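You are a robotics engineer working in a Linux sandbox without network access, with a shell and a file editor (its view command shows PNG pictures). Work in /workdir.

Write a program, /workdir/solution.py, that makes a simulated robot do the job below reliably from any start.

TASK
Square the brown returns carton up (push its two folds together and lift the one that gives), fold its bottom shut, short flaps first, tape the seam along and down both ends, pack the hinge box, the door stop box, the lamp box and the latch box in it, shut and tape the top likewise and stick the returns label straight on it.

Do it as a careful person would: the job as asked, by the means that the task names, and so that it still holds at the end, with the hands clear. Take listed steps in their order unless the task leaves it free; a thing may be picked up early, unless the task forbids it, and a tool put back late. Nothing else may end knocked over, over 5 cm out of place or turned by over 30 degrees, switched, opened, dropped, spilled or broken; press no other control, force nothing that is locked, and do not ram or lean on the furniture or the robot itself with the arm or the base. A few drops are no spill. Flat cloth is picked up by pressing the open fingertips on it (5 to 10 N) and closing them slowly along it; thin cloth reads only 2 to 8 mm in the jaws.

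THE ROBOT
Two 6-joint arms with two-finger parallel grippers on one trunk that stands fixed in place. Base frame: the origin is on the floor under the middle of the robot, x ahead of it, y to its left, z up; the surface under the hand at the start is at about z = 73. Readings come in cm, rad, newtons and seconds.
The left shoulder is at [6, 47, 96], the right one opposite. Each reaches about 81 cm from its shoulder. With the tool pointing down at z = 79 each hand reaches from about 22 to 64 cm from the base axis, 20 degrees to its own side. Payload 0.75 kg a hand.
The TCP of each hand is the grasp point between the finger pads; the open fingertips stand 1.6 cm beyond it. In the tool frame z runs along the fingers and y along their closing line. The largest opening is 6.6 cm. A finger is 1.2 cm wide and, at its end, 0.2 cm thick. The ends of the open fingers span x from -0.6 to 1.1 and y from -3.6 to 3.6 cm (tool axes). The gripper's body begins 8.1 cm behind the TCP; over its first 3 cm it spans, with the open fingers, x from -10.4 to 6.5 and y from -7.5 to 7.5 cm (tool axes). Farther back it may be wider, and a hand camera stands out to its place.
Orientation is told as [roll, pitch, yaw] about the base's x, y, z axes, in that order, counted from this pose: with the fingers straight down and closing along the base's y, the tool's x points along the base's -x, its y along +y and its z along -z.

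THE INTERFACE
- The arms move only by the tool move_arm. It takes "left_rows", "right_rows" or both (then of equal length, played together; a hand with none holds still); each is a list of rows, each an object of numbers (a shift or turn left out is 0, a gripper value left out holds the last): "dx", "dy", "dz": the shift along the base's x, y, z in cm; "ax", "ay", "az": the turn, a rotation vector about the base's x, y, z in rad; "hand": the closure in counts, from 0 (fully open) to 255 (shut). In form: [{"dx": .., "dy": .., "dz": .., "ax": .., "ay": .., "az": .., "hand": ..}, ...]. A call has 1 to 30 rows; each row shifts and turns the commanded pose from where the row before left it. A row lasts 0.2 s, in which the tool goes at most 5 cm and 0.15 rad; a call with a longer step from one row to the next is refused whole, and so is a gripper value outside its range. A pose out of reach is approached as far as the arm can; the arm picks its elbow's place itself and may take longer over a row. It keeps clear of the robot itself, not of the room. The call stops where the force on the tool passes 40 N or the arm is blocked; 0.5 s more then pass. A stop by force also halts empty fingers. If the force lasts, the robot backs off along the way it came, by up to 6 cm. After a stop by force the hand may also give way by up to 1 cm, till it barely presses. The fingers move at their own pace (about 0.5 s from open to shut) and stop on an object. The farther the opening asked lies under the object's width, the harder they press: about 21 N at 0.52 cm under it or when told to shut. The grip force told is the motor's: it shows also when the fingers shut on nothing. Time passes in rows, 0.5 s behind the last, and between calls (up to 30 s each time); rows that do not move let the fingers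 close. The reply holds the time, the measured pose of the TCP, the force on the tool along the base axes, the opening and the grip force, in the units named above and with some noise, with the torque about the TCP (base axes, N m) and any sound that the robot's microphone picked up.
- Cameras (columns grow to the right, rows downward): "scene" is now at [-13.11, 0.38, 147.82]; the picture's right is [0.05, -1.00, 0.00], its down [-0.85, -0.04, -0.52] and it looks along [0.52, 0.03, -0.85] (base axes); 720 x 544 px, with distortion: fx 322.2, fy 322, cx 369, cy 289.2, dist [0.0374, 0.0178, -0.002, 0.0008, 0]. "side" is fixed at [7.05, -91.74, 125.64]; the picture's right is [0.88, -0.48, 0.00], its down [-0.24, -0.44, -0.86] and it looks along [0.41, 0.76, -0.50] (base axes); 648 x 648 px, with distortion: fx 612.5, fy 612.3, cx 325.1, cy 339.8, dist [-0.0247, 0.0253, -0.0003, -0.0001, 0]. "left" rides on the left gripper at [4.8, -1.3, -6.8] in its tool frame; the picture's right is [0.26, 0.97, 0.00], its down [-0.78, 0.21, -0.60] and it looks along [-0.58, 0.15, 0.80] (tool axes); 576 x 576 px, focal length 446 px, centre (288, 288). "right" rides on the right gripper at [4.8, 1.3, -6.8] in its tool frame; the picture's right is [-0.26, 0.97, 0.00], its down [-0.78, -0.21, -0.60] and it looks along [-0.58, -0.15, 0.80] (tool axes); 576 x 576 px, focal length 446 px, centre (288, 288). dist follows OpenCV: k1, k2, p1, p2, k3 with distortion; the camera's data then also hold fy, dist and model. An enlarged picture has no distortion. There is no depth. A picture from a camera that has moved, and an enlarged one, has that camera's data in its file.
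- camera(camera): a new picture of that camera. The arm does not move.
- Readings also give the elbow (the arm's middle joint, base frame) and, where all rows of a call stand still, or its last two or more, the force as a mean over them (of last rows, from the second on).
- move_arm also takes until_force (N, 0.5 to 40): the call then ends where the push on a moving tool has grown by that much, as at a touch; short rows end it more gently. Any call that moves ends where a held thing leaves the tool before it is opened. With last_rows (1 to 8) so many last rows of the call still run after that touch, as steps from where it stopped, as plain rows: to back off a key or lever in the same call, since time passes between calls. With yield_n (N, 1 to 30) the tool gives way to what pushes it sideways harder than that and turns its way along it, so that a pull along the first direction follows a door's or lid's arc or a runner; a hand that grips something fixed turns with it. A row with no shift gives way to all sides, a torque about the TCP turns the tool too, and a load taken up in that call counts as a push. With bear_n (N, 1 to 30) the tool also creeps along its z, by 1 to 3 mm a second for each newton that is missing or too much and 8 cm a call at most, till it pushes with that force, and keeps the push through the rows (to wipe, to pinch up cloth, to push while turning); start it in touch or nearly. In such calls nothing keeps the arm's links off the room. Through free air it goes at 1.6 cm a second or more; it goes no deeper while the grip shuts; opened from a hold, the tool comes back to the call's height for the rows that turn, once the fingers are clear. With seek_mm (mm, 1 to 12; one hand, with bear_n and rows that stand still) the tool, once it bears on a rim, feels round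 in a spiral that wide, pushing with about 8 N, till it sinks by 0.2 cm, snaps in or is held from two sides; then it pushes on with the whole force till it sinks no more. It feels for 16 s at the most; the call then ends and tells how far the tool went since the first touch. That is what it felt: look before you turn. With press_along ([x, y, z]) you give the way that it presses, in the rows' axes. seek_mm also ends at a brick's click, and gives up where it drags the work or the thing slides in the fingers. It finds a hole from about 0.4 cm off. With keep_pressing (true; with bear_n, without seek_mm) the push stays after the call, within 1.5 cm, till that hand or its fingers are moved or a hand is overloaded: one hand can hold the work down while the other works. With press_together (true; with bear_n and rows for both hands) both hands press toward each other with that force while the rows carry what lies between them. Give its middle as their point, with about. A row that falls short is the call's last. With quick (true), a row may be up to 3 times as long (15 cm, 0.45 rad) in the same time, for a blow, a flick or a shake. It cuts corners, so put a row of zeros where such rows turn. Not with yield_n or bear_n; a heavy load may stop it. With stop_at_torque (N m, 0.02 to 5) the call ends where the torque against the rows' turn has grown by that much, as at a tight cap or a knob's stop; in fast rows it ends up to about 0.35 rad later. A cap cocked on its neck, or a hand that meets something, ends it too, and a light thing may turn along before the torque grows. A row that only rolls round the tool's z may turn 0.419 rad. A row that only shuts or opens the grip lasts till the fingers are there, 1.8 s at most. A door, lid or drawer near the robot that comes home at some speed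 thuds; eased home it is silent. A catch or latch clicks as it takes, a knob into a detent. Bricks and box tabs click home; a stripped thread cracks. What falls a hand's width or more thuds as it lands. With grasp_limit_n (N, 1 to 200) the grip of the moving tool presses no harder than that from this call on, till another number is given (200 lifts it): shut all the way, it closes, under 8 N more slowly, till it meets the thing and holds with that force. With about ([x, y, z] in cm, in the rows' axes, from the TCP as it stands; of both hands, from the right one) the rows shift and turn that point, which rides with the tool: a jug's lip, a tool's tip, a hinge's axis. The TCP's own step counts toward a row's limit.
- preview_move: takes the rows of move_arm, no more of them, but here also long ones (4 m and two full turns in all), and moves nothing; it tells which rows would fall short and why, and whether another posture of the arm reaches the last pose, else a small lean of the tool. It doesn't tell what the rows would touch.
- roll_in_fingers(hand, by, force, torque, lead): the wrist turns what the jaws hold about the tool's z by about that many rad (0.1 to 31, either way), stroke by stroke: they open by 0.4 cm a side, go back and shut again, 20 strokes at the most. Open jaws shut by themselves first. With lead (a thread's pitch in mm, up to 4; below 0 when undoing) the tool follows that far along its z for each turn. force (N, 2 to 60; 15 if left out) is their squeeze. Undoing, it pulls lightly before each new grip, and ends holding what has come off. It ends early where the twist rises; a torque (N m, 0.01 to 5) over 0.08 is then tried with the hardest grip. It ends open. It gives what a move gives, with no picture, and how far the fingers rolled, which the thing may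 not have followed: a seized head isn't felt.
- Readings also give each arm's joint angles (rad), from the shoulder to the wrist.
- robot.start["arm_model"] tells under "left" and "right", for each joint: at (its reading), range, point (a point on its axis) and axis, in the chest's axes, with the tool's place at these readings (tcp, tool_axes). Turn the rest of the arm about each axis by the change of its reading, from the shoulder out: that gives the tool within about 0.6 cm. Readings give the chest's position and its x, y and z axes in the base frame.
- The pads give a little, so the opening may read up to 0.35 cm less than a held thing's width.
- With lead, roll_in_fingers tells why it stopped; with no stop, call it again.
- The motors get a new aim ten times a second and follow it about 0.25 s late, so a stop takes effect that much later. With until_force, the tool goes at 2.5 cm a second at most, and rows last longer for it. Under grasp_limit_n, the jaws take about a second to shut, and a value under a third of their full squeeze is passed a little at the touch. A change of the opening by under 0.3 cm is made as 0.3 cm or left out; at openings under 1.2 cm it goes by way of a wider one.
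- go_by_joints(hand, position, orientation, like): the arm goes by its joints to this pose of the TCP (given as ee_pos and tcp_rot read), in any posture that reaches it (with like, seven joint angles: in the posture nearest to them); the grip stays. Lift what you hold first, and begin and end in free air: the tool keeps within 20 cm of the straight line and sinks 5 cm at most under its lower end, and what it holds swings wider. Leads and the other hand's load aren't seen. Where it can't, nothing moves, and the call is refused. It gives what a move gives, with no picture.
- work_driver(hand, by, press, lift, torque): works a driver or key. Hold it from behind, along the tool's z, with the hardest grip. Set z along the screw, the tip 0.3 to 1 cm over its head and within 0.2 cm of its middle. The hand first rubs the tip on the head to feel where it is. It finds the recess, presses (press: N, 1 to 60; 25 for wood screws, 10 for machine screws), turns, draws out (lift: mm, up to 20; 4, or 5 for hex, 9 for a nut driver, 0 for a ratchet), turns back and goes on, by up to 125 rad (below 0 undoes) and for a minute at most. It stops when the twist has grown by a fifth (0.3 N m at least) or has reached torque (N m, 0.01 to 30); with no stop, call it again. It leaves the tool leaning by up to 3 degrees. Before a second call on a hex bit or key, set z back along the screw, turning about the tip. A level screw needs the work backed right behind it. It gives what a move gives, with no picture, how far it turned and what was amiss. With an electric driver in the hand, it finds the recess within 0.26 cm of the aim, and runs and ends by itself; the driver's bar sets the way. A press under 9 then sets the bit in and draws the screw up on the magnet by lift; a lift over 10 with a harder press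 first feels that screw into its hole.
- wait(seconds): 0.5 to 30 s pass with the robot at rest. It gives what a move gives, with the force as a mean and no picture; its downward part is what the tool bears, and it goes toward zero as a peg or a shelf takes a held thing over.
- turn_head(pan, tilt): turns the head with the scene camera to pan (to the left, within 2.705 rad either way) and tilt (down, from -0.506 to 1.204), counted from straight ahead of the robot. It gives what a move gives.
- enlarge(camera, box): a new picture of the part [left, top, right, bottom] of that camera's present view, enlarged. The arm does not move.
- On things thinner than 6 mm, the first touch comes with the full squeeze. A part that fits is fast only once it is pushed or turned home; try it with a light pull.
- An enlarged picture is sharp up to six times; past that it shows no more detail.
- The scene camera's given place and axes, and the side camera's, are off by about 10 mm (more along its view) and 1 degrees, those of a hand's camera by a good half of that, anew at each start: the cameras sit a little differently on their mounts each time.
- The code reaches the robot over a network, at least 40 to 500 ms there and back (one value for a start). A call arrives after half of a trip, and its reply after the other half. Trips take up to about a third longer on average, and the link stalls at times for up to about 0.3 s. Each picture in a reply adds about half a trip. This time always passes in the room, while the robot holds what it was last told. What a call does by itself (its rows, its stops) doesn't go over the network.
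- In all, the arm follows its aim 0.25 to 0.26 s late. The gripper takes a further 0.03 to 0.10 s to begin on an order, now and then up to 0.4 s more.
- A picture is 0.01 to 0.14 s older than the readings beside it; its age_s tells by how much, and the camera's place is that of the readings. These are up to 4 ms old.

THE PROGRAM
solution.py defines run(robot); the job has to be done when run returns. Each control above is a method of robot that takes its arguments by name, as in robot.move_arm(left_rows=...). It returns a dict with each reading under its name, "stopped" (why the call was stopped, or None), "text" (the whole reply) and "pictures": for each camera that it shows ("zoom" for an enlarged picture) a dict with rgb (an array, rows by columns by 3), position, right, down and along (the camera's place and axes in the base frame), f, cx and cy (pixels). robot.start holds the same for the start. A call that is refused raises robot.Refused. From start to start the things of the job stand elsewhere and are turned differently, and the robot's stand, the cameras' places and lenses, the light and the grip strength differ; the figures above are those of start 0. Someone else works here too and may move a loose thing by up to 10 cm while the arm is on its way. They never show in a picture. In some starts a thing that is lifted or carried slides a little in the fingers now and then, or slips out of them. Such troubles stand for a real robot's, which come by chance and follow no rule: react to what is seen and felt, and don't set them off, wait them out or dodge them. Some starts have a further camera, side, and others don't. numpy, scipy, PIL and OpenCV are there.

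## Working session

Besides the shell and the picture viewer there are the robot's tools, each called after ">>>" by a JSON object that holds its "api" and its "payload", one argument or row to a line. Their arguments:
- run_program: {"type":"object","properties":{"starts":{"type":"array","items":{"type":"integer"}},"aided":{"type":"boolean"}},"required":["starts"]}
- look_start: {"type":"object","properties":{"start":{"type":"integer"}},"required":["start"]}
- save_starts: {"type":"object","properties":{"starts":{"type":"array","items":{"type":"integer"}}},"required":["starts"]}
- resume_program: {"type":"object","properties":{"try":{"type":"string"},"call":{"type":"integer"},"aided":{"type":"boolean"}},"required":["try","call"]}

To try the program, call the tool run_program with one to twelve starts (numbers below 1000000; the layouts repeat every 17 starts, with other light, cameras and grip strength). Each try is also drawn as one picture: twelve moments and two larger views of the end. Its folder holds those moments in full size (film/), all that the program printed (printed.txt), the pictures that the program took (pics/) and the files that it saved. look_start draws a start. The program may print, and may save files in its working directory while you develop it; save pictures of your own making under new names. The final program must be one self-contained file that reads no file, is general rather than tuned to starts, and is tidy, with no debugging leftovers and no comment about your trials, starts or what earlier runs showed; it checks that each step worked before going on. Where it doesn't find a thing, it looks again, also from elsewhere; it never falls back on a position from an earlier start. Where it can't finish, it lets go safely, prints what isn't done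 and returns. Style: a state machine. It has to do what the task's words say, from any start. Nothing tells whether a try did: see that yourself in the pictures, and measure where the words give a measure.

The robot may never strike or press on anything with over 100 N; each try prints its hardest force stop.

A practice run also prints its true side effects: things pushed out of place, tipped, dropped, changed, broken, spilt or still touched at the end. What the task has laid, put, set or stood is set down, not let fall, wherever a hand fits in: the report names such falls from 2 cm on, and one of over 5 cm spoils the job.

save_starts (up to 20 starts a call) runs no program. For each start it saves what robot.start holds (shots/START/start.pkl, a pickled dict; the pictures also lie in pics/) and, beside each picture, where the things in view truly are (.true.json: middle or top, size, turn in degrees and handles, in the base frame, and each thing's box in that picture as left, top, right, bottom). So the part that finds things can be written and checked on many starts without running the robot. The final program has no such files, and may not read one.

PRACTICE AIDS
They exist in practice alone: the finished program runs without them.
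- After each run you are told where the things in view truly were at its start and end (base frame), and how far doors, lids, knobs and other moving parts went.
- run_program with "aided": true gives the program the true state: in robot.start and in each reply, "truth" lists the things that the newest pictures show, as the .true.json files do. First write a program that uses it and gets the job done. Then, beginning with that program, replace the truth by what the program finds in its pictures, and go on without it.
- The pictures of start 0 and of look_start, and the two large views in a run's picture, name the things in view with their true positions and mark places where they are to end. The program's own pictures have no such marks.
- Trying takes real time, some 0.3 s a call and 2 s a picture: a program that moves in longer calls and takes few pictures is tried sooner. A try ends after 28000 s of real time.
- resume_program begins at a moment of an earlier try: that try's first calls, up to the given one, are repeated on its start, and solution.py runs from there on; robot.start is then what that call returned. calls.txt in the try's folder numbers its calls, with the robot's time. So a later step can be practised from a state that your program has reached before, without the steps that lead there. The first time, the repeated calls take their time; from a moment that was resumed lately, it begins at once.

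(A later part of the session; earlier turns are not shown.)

View /workdir/v/a.png

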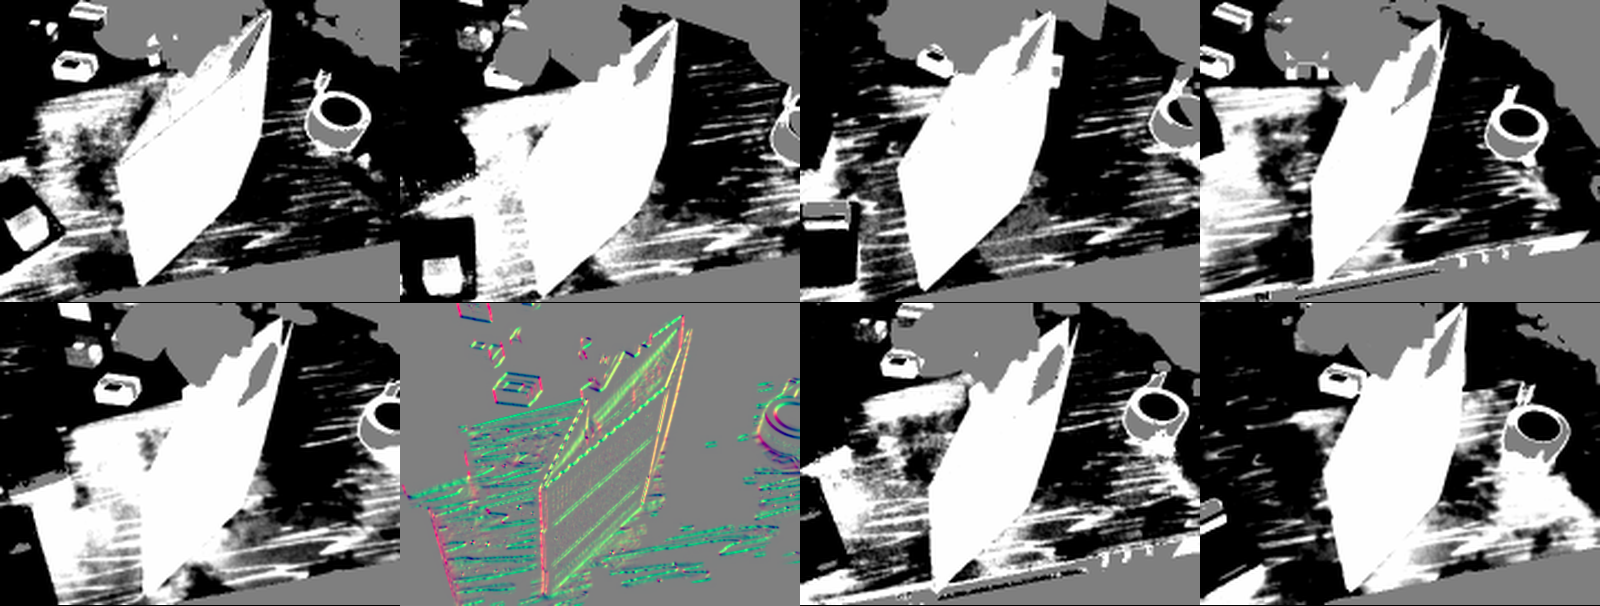

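```bash
cd /workdir; wc -l src/*.py; cat dev/cfg.py; ls runs | tail -5
```

```text
   336 src/a_base.py
   308 src/b_arms.py
   149 src/c_things.py
   159 src/c_views.py
   128 src/d_fit.py
    32 src/d_look.py
   657 src/e_job.py
   315 src/f_job.py
    97 src/g_main.py
   132 src/z_dev.py
  2313 total
STOP=lambda n,j:n=='tape_right_end'; LOOPS=14; RECOVER=True; TRACE=('fetch_gun',)
_grip=Arms.grip
def grip(s,h,o,*a):
    if o==0:
        j=s.robot.job; print('q',np.round(s.posture(h),2).tolist(),j.gun.local(s.pose(h).p)); snap(s.robot,j.gun.at((4,0,0)),10,'scene'); s.robot.camera(camera='right')
    r=_grip(s,h,o,*a)
    if o==0: snap(s.robot,j.gun.at((4,0,0)),10,'scene'); s.robot.camera(camera='right'); print(s.robot.T['blue tape gun'])
    return r
Arms.grip=grip
096_start4
096_start5
096_start7
096_start9
097_start11
```

```bash
cd /workdir; cat src/c_things.py src/c_views.py src/d_fit.py src/d_look.py
```

```text
# ---------------------------------------------------------------- the things of the job

LONG, WIDE, FLAP, CARD, SPREAD = 24.0, 17.0, 8.5, 0.35, 12.5
WALL = np.array([10.1, 10.1, 9.4, 9.4])
SPAN = np.array([LONG, LONG, WIDE, WIDE])
PANEL_HALVES = np.vstack([np.c_[SPAN + CARD, WALL, [CARD] * 4]] + [np.c_[SPAN - 0.6, [FLAP] * 4, [CARD] * 4]] * 2) / 2
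NEAR, FAR, LEFT_END, RIGHT_END = range(4)
CORNERS = np.array([(-1, -1), (1, -1), (1, 1), (-1, 1)])


class Carton(NamedTuple):
    """The tube's middle and turn, its corner angle, and the flaps at the end being worked on and at the other end.

    Its axes are e (along the long walls, to the right), m (from the near wall to the far one) and u (toward the end
    being worked on). At roll 0 that end is up, at roll 90 it faces the robot. A flap is shut at 90.
    """
    x: float
    y: float
    yaw: float
    roll: float = 0.0
    corner: float = 90.0
    near: float = 0.0
    far: float = 0.0
    left: float = 0.0
    right: float = 0.0
    other_near: float = 0.0
    other_far: float = 0.0
    other_left: float = 0.0
    other_right: float = 0.0

    @property
    def pose(self):
        return Pose(carton_panels(np.array(self))[0][:4].mean(0), turn(Z, self.yaw) @ turn(X, self.roll))

    @property
    def e(self):
        return heading(self.yaw)

    @property
    def m(self):
        return heading(self.yaw + 90)

    @property
    def lid(self):
        """The frame in the middle of the working end, level with the hinges of its long flaps."""
        return self.pose @ Pose(WALL[0] / 2 * Z, np.eye(3))

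    def but(self, **changes):
        return self._replace(**changes)

    def toward(self, other, share):
        return Carton(*np.array(self) + share * (np.array(other) - self))

    def at_place_of(self, other):
        return self.but(x=other.x, y=other.y, yaw=other.yaw)

    def lies_at(self, other, distance, angle):
        return np.hypot(self.x - other.x, self.y - other.y) < distance and abs(self.yaw - other.yaw) < angle

    def pushed(self, side, along, distance):
        """The places that the standing carton slides through when a wall is pushed at a point along it."""
        way = [self]
        for _ in range(6):
            now, wall = way[-1], way[-1].wall(side)
            lever = np.cross(wall.R[:, 2], wall.at((along, 0, 0)) - now.pose.p)[2]
            step = distance / 6 / (1 + (lever / SPREAD) ** 2)
            way.append(now.but(x=now.x - step * wall.R[0, 2], y=now.y - step * wall.R[1, 2],
                               yaw=now.yaw + np.degrees(step * lever / SPREAD ** 2)))
        return way

    def turned_over(self):
        return Carton(self.x, self.y, self.yaw, wrap(self.roll + 180), 180 - self.corner, self.other_far,
                      self.other_near, self.other_left, self.other_right, self.far, self.near, self.left, self.right)

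    def blocks(self):
        return [Block(Pose(p, R), half) for p, R, half in zip(*carton_panels(np.array(self)), PANEL_HALVES)]

    def wall(self, side):
        return self.blocks()[side].pose

    def flap(self, side):
        return self.blocks()[4 + side].pose


def carton_panels(v):
    """Middles and axes (along, across, outward) of the 4 walls and 8 flaps, for one carton or many, on the bench."""
    c, s, zero = cos(v[..., 4]), sin(v[..., 4]), np.zeros_like(v[..., 4])
    d, side = np.stack([c, s, zero], -1), np.stack([-s, c, zero], -1)
    e, m, u = (np.broadcast_to(a, d.shape) for a in (X, Y, Z))
    along, out, up = np.stack([e, e, d, d], -2), np.stack([-m, m, side, -side], -2), np.stack([u] * 4, -2)
    wall = np.stack([-WIDE * d, WIDE * d, -LONG * e, LONG * e], -2) / 2 + CARD / 2 * out
    middles, frames = [wall], [np.stack([along, up, out], -1)]
    for end, angle in ((up, v[..., 5:9, None]), (-up, v[..., 9:13, None])):
        across = cos(angle) * end - sin(angle) * out
        middles.append(wall + WALL[:, None] / 2 * end + FLAP / 2 * across)
        frames.append(np.stack([along, across, cos(angle) * out + sin(angle) * end], -1))
    R = spin(2, np.radians(v[..., 2])) @ spin(0, np.radians(v[..., 3]))
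    middles, frames = np.concatenate(middles, -2) @ np.swapaxes(R, -1, -2), R[..., None, :, :] @ np.concatenate(frames, -3)
    lowest = (middles[..., 2] - (abs(frames[..., 2, :]) * PANEL_HALVES).sum(-1)).min(-1)
    return middles + np.stack([v[..., 0], v[..., 1], BENCH - lowest], -1)[..., None, :], frames


BOXES = {"hinge box": (6.4, 4.0, 3.0), "door stop box": (6.0, 4.0, 4.0), "lamp box": (5.0, 4.4, 5.8),
         "latch box": (6.6, 3.6, 3.4)}
TRAY, TRAY_FLOOR = (20.0, 15.0, 1.2), 0.4
FEEDER, LABEL, LABEL_AHEAD = (11.8, 12.0, 7.5), (11.4, 7.6), 2.6

# The tape gun's frame lies in the middle of its handle: x toward the head, y to the side of the roll.
GUN_HEIGHT, GUN_WEIGHT, GUN_MIDDLE = 2.9, 4.0, np.array([11.5, 1.8, 0])
ROLL, ROLL_RADIUS = np.array([13.3, 3.25, 0]), 5.3
ROLLER, ROLLER_RADIUS = np.array([23.35, -3.3, 0]), 1.2
GUN_BALLS = np.array([(-4.5, 0, 0, 1.9), (-1.5, 0, 0, 1.9), (*ROLL, 5.9), (19.5, -1, 0, 3), (22.8, -2.4, 1.4, 2),
                      (22.8, -2.4, -1.4, 2)])


def standing(foot, size):
    """The block of a thing that stands on the origin of its frame."""
    return Block(foot.shifted(size[2] / 2 * Z), np.array(size) / 2)


def gun_blocks(gun):
    parts = [block((0, 0, -0.65), (12, 2, 4.5)), block((20, -1.5, 0), (9, 5, 5.8))]
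    parts += [block(ROLL, (10.6, 5.3, 5.4), az) for az in (0, 60, 120)]
    return [Block(gun @ part.pose, part.half) for part in parts]


def feeder_blocks(label):
    """The feeder under a label, whose x points away from the edge that stands free."""
    return [Block(label @ Pose(np.array([LABEL_AHEAD, 0, -FEEDER[2] / 2]), np.eye(3)), np.array(FEEDER) / 2),
            Block(label, np.array([*LABEL, 0.2]) / 2)]


def board_block(gun):
    """Where the leaning board with the leaflet may stand: beyond the tape gun's head."""
    return Block(placing((-5, 0, -25), (max(59, gun.p[0] + 25.5), -20, BENCH), turn(Y, 15)), np.array([5, 30, 25.0]))


def gap_between(points, blocks):
    """The least distance from the points to the blocks; below 0 inside one."""
    out = np.array([abs(b.pose.local(points)) - b.half for b in blocks])
    return (norm(np.maximum(out, 0)) + np.minimum(out.max(-1), 0)).min()


def outline(blocks):
    """Points along the edges of the blocks."""
    rim = np.concatenate([np.linspace(a, b, 6, endpoint=False) for a, b in zip(CORNERS, np.roll(CORNERS, -1, 0))])
    return np.concatenate([b.pose.at(np.c_[rim * b.half[:2], np.zeros(len(rim))]) for b in blocks])


# ---------------------------------------------------------------- the cameras

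HEAD = (-0.2, 0.9)
PARK = {LEFT: Pose(np.array([27, 50, 101.0]), tool(0, 10)), RIGHT: Pose(np.array([27, -54, 101.0]), tool(0, 10))}
SURVEY_POSTURES = {
    LEFT: ((0.9, 0.5, 1.3, -0.1, 1.2, -0.6), (1.3, 0.4, 1.9, -1.4, 0.8, -0.8), (0.8, 0.8, 0.8, 0, 1.5, 0.9),
           (1.0, 0.2, 1.7, 0, 1.2, 0.9), (0.4, -0.1, 2.1, 0.8, 0.8, 1.4), (0.8, -0.2, 2.4, 2.3, -0.6, 0.7)),
    RIGHT: ((1.0, 0.5, 1.0, -0.1, 1.5, -1.0), (0.7, 0.6, 1.0, 0.1, 1.2, -2.4), (1.4, 0.1, 2.2, -0.9, 1.5, -1.0),
            (0.9, 0.7, 0.7, 0.2, 1.7, 1.1), (1.2, -0.2, 2.6, 1.3, -0.4, 1.2), (0.5, -0.1, 2.3, 0.9, 0.7, 0.5))}
UNSEEN = [block((45, 0, 78), (60, 160, 10)), block((68, -20, 90), (14, 70, 40))]


def nudge(x):
    return Pose(x[:3], exp(x[3:6]))


class View(NamedTuple):
    """A picture without distortion; the pose's axes are its right, its down and its line of sight."""
    rgb: np.ndarray
    pose: Pose
    f: float
    centre: np.ndarray

    def pixels(self, points):
        local = self.pose.local(points)
        return local[..., :2] / np.maximum(local[..., 2:], 0.1) * self.f + self.centre

    def on_level(self, pixels, z):
        """Where the rays through the pixels meet a height."""
        pixels = np.asarray(pixels, float)
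        rays = np.concatenate([(pixels - self.centre) / self.f, np.ones_like(pixels[..., :1])], -1) @ self.pose.R.T
        return self.pose.p + rays * (z - self.pose.p[2]) / np.minimum(rays[..., 2:], -1e-3)

    def shows(self, pixels, margin=0):
        return ((pixels >= margin) & (pixels < np.array(self.rgb.shape[1::-1]) - 1 - margin)).all(-1)


def grain_marks(view):
    """Marks in the bench's grain, found in the picture as if it were seen from above: pixels and descriptors."""
    corners = view.on_level((CORNERS + 1) / 2 * view.rgb.shape[1::-1], BENCH)[:, :2]
    low, high = np.clip([corners.min(0), corners.max(0)], (20, -70), (85, 70))
    grid = np.moveaxis(np.mgrid[low[0]:high[0] + 1:0.1, low[1]:high[1] + 1:0.1, BENCH:BENCH + 1][..., 0], 0, -1)
    pixels = view.pixels(grid).astype(np.float32)
    light = cv2.remap(np.log(view.rgb.mean(-1, dtype=np.float32) + 8), pixels, None, cv2.INTER_LINEAR,
                      borderMode=cv2.BORDER_REPLICATE)
    grain = np.clip(128 + 700 * (cv2.GaussianBlur(light, (0, 0), 0.9) - cv2.GaussianBlur(light, (0, 0), 6)), 0, 255)
    marks, descriptors = cv2.SIFT_create(1800).detectAndCompute(grain.astype(np.uint8), np.uint8(view.shows(pixels, 6)))
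    if descriptors is None:
        return np.zeros((0, 2)), np.zeros((0, 128), np.float32)
    return view.pixels([(*(low + 0.1 * np.array(mark.pt[::-1])), BENCH) for mark in marks]), descriptors


def match_grain(view, places, known):
    """Pixels of a hand's picture and the places on the bench that they show, of those that agree on one pose."""
    pixels, descriptors = grain_marks(view)
    near = np.flatnonzero(view.shows(view.pixels(places), -60))
    if min(len(pixels), len(near)) < 30:
        return None
    pairs = [(a.queryIdx, near[a.trainIdx]) for a, b in cv2.BFMatcher().knnMatch(descriptors, known[near], 2)
             if a.distance < 0.82 * b.distance]
    pairs = np.array([(i, j) for i, j in pairs if norm(view.on_level(pixels[i], BENCH) - places[j]) < 10], int)
    if len(pairs) < 30:
        return None
    pixels, places = pixels[pairs[:, 0]], places[pairs[:, 1]]
    agree = np.flatnonzero(cv2.findHomography(places[:, :2], pixels, cv2.RANSAC, 2.5)[1])
    if len(agree) < 25:
        return None
    agree = agree[np.argsort(pixels[agree, 0])][np.linspace(0, len(agree) - 1, 30).astype(int)]
    return pixels[agree], places[agree]


class Cameras:
    """Takes pictures, and finds out how the cameras truly sit and how far the joints' readings are off."""

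    def __init__(self, arms):
        self.arms, self.rng = arms, np.random.default_rng(0)
        self.mounts = {camera: nudge(np.zeros(6)) for camera in ("scene", *HANDS)}
        self.head = self.lens = self.size = None

    def view(self, camera, picture):
        pose = Pose(np.array(picture["position"], float),
                    exp(log(np.array([picture[axis] for axis in ("right", "down", "along")], float).T)))
        if camera in HANDS:
            pose = self.arms.pose(camera) @ self.arms.read_pose(camera).inverse() @ pose
        return View(np.asarray(picture["rgb"]), pose @ self.mounts[camera], picture["f"],
                    np.array([picture["cx"], picture["cy"]]) - 0.5)

    def picture(self, camera):
        return self.view(camera, self.arms.robot.camera(camera=camera)["pictures"][camera])

    def turn_head(self, pan, tilt):
        if self.head != (pan, tilt):
            self.arms.call("turn_head", pan=pan, tilt=tilt)
            self.arms.wait()
            whole = self.picture("scene")
            self.head, self.lens, self.size = (pan, tilt), whole._replace(rgb=None), whole.rgb.shape[1::-1]

    def close_up(self, middle, radius):
        """The head's enlarged picture of a ball round a point."""
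        half = self.lens.f * radius / self.lens.pose.local(middle)[2] * np.array([1.32, 1])
        box = np.clip(self.lens.pixels(middle) + np.outer([-1, 1], half), 0, self.size).astype(int)
        if (box[1] - box[0]).min() < 20:
            raise Trouble("the place is out of view")
        return self.view("scene", self.arms.robot.enlarge(camera="scene", box=box.ravel().tolist())["pictures"]["zoom"])

    def calibrate(self):
        """Each hand's camera looks at the bench from several postures; all pictures then have to agree on its grain."""
        arms, sightings = self.arms, []
        self.turn_head(*HEAD)
        tiles = [self.close_up((x, y, BENCH), 16) for x in (36, 62) for y in (-44, -15, 14, 43)]
        marks = [grain_marks(tile) for tile in tiles]
        places = np.concatenate([tile.on_level(pixels, BENCH) for tile, (pixels, _) in zip(tiles, marks)])
        _, once = np.unique((places[:, :2] / 0.3).round(), axis=0, return_index=True)
        places, known = places[once], np.concatenate([descriptors for _, descriptors in marks])[once]
        for hand in HANDS:
            for q in SURVEY_POSTURES[hand]:
                arms.go_to(hand, np.array(q, float), UNSEEN)
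                arms.wait()
                view = self.picture(hand)
                matches = match_grain(view, places, known)
                if matches:
                    sightings.append((hand, arms.posture(hand), view._replace(rgb=None), *matches))
            arms.travel(hand, PARK[hand], UNSEEN)
        self.adjust(tiles[0].pose, sightings)

    def adjust(self, head, sightings):
        """Fits the cameras' mounts and the arms' errors, which leave a hand in place that points down ahead."""
        spread = np.r_[1, 1, 1, [0.017] * 3, [0.012, 0.006, 0.006, 0.05, 0.05, 0.05, 0.25, 0.25, 0.15,
                                              0.4, 0.4, 0.8, 0.01, 0.01, 0.01] * 2]
        ahead = np.array([0, 0.2, 1.7, 0, 1.24, 0])

        def parts(x):
            x = x * spread
            return nudge(x[:6]), {h: (y[:6], y[6:9] + forward(h, ahead).p - forward(h, ahead + y[:6]).p, nudge(y[9:]))
                                  for h, y in zip(HANDS, np.split(x[6:], 2))}

        def misses(x):
            (mount, hands), out = parts(x), []
            eye = head @ mount
            for hand, q, view, pixels, places in sightings:
                (offset, shift, mount), rays = hands[hand], head.local(places) @ eye.R.T
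                pose = forward(hand, q + offset).shifted(shift) @ forward(hand, q).inverse() @ view.pose @ mount
                out.append(view._replace(pose=pose).pixels(eye.p + rays * (BENCH - eye.p[2]) / rays[:, 2:]) - pixels)
            return np.array(out)

        x = np.zeros(len(spread))
        for _ in range(2):
            if min(sum(s[0] == hand for s in sightings) for hand in HANDS) < 3:
                raise Trouble("the hands' cameras have not made out the bench")
            x = least_squares(lambda x: np.r_[misses(x).ravel() / 2, x], x, loss="soft_l1", max_nfev=60).x
            errors = np.median(norm(misses(x)), axis=1)
            sightings = [s for s, error in zip(sightings, errors) if error < 2.5]
        mount, hands = parts(x)
        self.mounts["scene"], self.lens = self.mounts["scene"] @ mount, self.lens._replace(pose=self.lens.pose @ mount)
        for hand, (offset, shift, mount) in hands.items():
            self.mounts[hand] = self.mounts[hand] @ mount
            self.arms.correct(hand, self.arms.offset[hand] + offset, self.arms.shift[hand] + shift)


# ---------------------------------------------------------------- fitting shapes to pictures

def hues(rgb):
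    """Red against green, green against blue, and brightness, all in logarithms, which shadows hardly change."""
    r, g, b = cv2.split(np.log(rgb.astype(np.float32) + 3))
    return np.stack([r - g, g - b, (r + g + b) / 3], -1)


def blur(image, sigma):
    return cv2.GaussianBlur(image, (0, 0), sigma)


def widen(mask, by):
    return cv2.dilate(np.uint8(mask), np.ones((2 * by + 1,) * 2, np.uint8)) > 0


def ramp(value, low, high):
    return np.clip((value - low) / (high - low), 0, 1)


class Sight:
    """A picture's colours, counted from those of the bench, and where the robot and what it holds are in the way."""

    def __init__(self, view, tint, balls):
        small = cv2.resize(view.rgb, None, fx=0.5, fy=0.5, interpolation=cv2.INTER_AREA)
        self.view = view = View(small, view.pose, view.f / 2, (view.centre - 0.5) / 2)
        self.red, self.warm, self.light = cv2.split(hues(blur(small.astype(np.float32), 0.8)) - tint)
        screen = np.zeros(small.shape[:2], np.uint8)
        for centre, radius in zip(*balls):
            depth = view.pose.local(centre)[2]
            if depth > 5:
                cv2.circle(screen, view.pixels(centre).astype(int), int(view.f * (1.2 * radius + 1) / depth), 1, -1)
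        ledge = FURNITURE[1].pose.at(np.c_[CORNERS * FURNITURE[1].half[:2], [FURNITURE[1].half[2]] * 4])
        cv2.fillConvexPoly(screen, view.pixels(np.maximum(ledge, (5, -62, 0)) + X).astype(np.int32), 1)
        grey = (self.red < -0.065) | (self.warm < -0.1) | (self.red < 0.04) & (self.light < -0.9)
        self.screen, self.hidden = screen > 0, widen((screen > 0) & grey, 2)
        self.orange = (self.red > 0.17 - 0.11 * np.minimum(self.light, -0.3)) & (self.light > -1.4)

    def edges(self, where):
        """How clear an edge each pixel lies on, as a vector at twice the angle of its normal."""
        logs = np.log(blur(self.view.rgb.astype(np.float32), 0.6) + 12)
        channels = np.stack([logs.mean(-1), 2.5 * blur(logs[..., 0] - logs[..., 1], 0.7)], -1)
        dy, dx = np.gradient(channels, axis=(0, 1))
        a, b, energy = (blur(v.sum(-1), 0.6) for v in (dx * dx - dy * dy, 2 * dx * dy, dx * dx + dy * dy))
        return np.stack([a, b], -1) * (where / (2.5 * blur(energy, 2.5) + 0.03 ** 2))[..., None]


class Fit:
    """Scores shapes by the votes of the pixels that their faces cover, and by the edges found along their lines."""

    def __init__(self, sight, votes, edges, unseen, shrink=2):
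        self.view, self.shrink = sight.view, shrink
        self.votes = [cv2.resize(np.float32(v), None, fx=1 / shrink, fy=1 / shrink, interpolation=cv2.INTER_AREA)
                      for v in votes]
        maps = np.dstack([edges, ~unseen]).astype(np.float32)
        self.maps = {sigma: blur(maps, sigma) * np.float32([*[np.hypot(1, sigma / 1.2) ** 0.7] * 2, 1])
                     for sigma in (0.3, 1.3, 3)}

    def scale(self, points):
        return self.view.f / self.view.pose.local(points)[..., 2].mean()

    def cover(self, faces, kind=0):
        """The votes, by the square cm, under each shape's convex faces."""
        pixels = np.round(((self.view.pixels(faces) + 0.5) / self.shrink - 0.5) * 16).astype(np.int32)
        votes, sums = self.votes[kind], []
        for shape in pixels:
            mask = np.zeros(votes.shape, np.uint8)
            for polygon in shape:
                cv2.fillConvexPoly(mask, polygon, 1, cv2.LINE_8, 4)
            sums.append(cv2.mean(votes, mask)[0] * cv2.countNonZero(mask))
        return np.array(sums) * (self.shrink / self.scale(faces)) ** 2

    def support(self, points, steps, weights, sigma):
        """The cm of edge found, and the cm in view, along short steps at the points of each shape."""
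        pixels = self.view.pixels(points)
        dx, dy = np.moveaxis(self.view.pixels(points + steps) - pixels, -1, 0)
        a, b, seen = cv2.split(cv2.remap(self.maps[sigma], pixels.astype(np.float32), None, cv2.INTER_LINEAR))
        length = np.hypot(dx, dy) + 1e-6
        weights = weights * seen * length / self.scale(points)
        return (weights * (a * (dy * dy - dx * dx) - 2 * b * dx * dy) / length ** 2).sum(-1), weights.sum(-1)

    def panels(self, middles, frames, halves, weights, sigma, count=6):
        """The cover and support of shapes made of thin panels, which may hide one another's four edges."""
        facing = (frames[..., 2] * unit(self.view.pose.p - middles)).sum(-1)
        middles = middles + frames[..., 2] * (halves[:, 2] * np.clip(4 * facing, -1, 1))[..., None]
        weights = weights * np.where([True, False, False, False], 1, ramp(abs(facing), 0.02, 0.16)[..., None])
        corners = middles[..., None, :] + (CORNERS * halves[:, None, :2]) @ np.swapaxes(frames[..., :2], -1, -2)
        steps = np.repeat((np.roll(corners, -1, -2) - corners)[..., None, :] / count, count, -2)
        points = (corners[..., None, :] + (np.arange(count)[:, None] + 0.5) * steps).reshape(len(middles), -1, 3)
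        weights = np.repeat(weights.reshape(len(middles), -1), count, -1)
        used = weights.any(0)
        points, steps, weights = points[:, used], steps.reshape(points.shape)[:, used], weights[:, used]
        into = np.swapaxes(frames, -1, -2).astype(np.float32)
        eye = into @ np.float32(self.view.pose.p - middles)[..., None]
        rays = into @ np.swapaxes(np.float32(points - self.view.pose.p), -1, -2)[:, None]
        behind = (eye[..., 2, :] + rays[..., 2, :]) * np.sign(eye[..., 2, :]) < -0.28
        share = -eye[..., 2, :] / np.where(behind, rays[..., 2, :], 1)
        for axis in (0, 1):
            behind &= abs(eye[..., axis, :] + share * rays[..., axis, :]) < halves[:, axis, None].astype(np.float32)
        return (self.cover(corners), *self.support(points, steps, weights * ~behind.any(1), sigma))


def worth(cover, found, in_view):
    return 0.4 * cover + found - 0.2 * in_view


def climb(score, start, spread, sigmas, rng, count=70):
    """Draws trials round a guess and closes in on the best ones, with ever sharper edges."""
    free = np.flatnonzero(spread)
    best, mean, shape = start, start, np.diag(np.asarray(spread, float)[free] ** 2)
    for sigma in sigmas:
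        trials = np.tile(mean, (count, 1))
        trials[2:, free] += rng.normal(size=(count - 2, len(free))) @ np.linalg.cholesky(shape).T
        trials[1] = best
        elite = trials[np.argsort(-score(trials, sigma))[:count // 7]]
        steps = (elite - mean)[:, free]
        best, mean = elite[0], elite.mean(0)
        shape = 0.25 * shape + 0.75 * (0.5 * steps.T @ steps / len(steps) + 0.5 * np.cov(steps.T))
    return best


def scan(score, start, index, values, sigma):
    """The best of the values for one of the numbers."""
    trials = np.tile(start, (len(values) + 1, 1))
    trials[1:, index] = values
    return trials[np.argmax(score(trials, sigma))]


class CartonFit(Fit):
    def __init__(self, sight, rng):
        unsure = sight.hidden | sight.orange | (sight.light < -2.2)
        brown = ramp(sight.red, 0.02, 0.075)
        super().__init__(sight, [(2 * brown - 1) * ~unsure], sight.edges(blur(np.float32(widen(blur(brown, 1.5) > 0.6, 3)), 1)),
                         sight.hidden | widen(sight.orange, 3))
        self.rng = rng

    def parts(self, cartons, sigma):
        """A fold shows as an edge only as far as it is bent."""
        weights = np.ones((len(cartons), 12, 4))
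        weights[:, :4, 1::2], weights[:, 4:, 0] = 0.5, 0
        weights[:, :4, 2], weights[:, :4, 0] = ramp(abs(cartons[:, 5:9]), 0, 40), ramp(abs(cartons[:, 9:]), 0, 40)
        return self.panels(*carton_panels(cartons), PANEL_HALVES, weights, sigma)

    def refine(self, guess, doubts):
        """The carton that fits best, where each of its numbers may be off by about its doubt."""
        guess, doubts = np.array(guess), np.array(doubts, float)

        def score(cartons, sigma):
            crossed = np.minimum(cartons[:, 5:7].max(1) - 20, 82 - cartons[:, 7:9].min(1))
            return (worth(*self.parts(cartons, sigma)) - 2 * np.maximum(crossed, 0)
                    - 8 * np.log1p(((cartons - guess) / (doubts + 1e-6)) ** 2 / 2).sum(-1))

        best = climb(score, guess, doubts * (np.arange(13) < 5), [3] * 6, self.rng, 120)
        for sigma, spread in ((1.3, (0.6, 0.6, 2, 2, 2, 4, 4, 4, 4)), (0.3, (0.15, 0.15, 0.5, 0.7, 0.7, 1.5, 1.5, 1.5, 1.5))):
            for flap in 5 + np.flatnonzero(doubts[5:9]):
                best = scan(score, best, flap, np.arange(-30, 96 if flap < 7 else 140, 2.5), 1.3)
            best = climb(score, best, np.minimum(doubts, spread + (0,) * 4), [sigma] * 6, self.rng, 120)
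        return Carton(*best)
```

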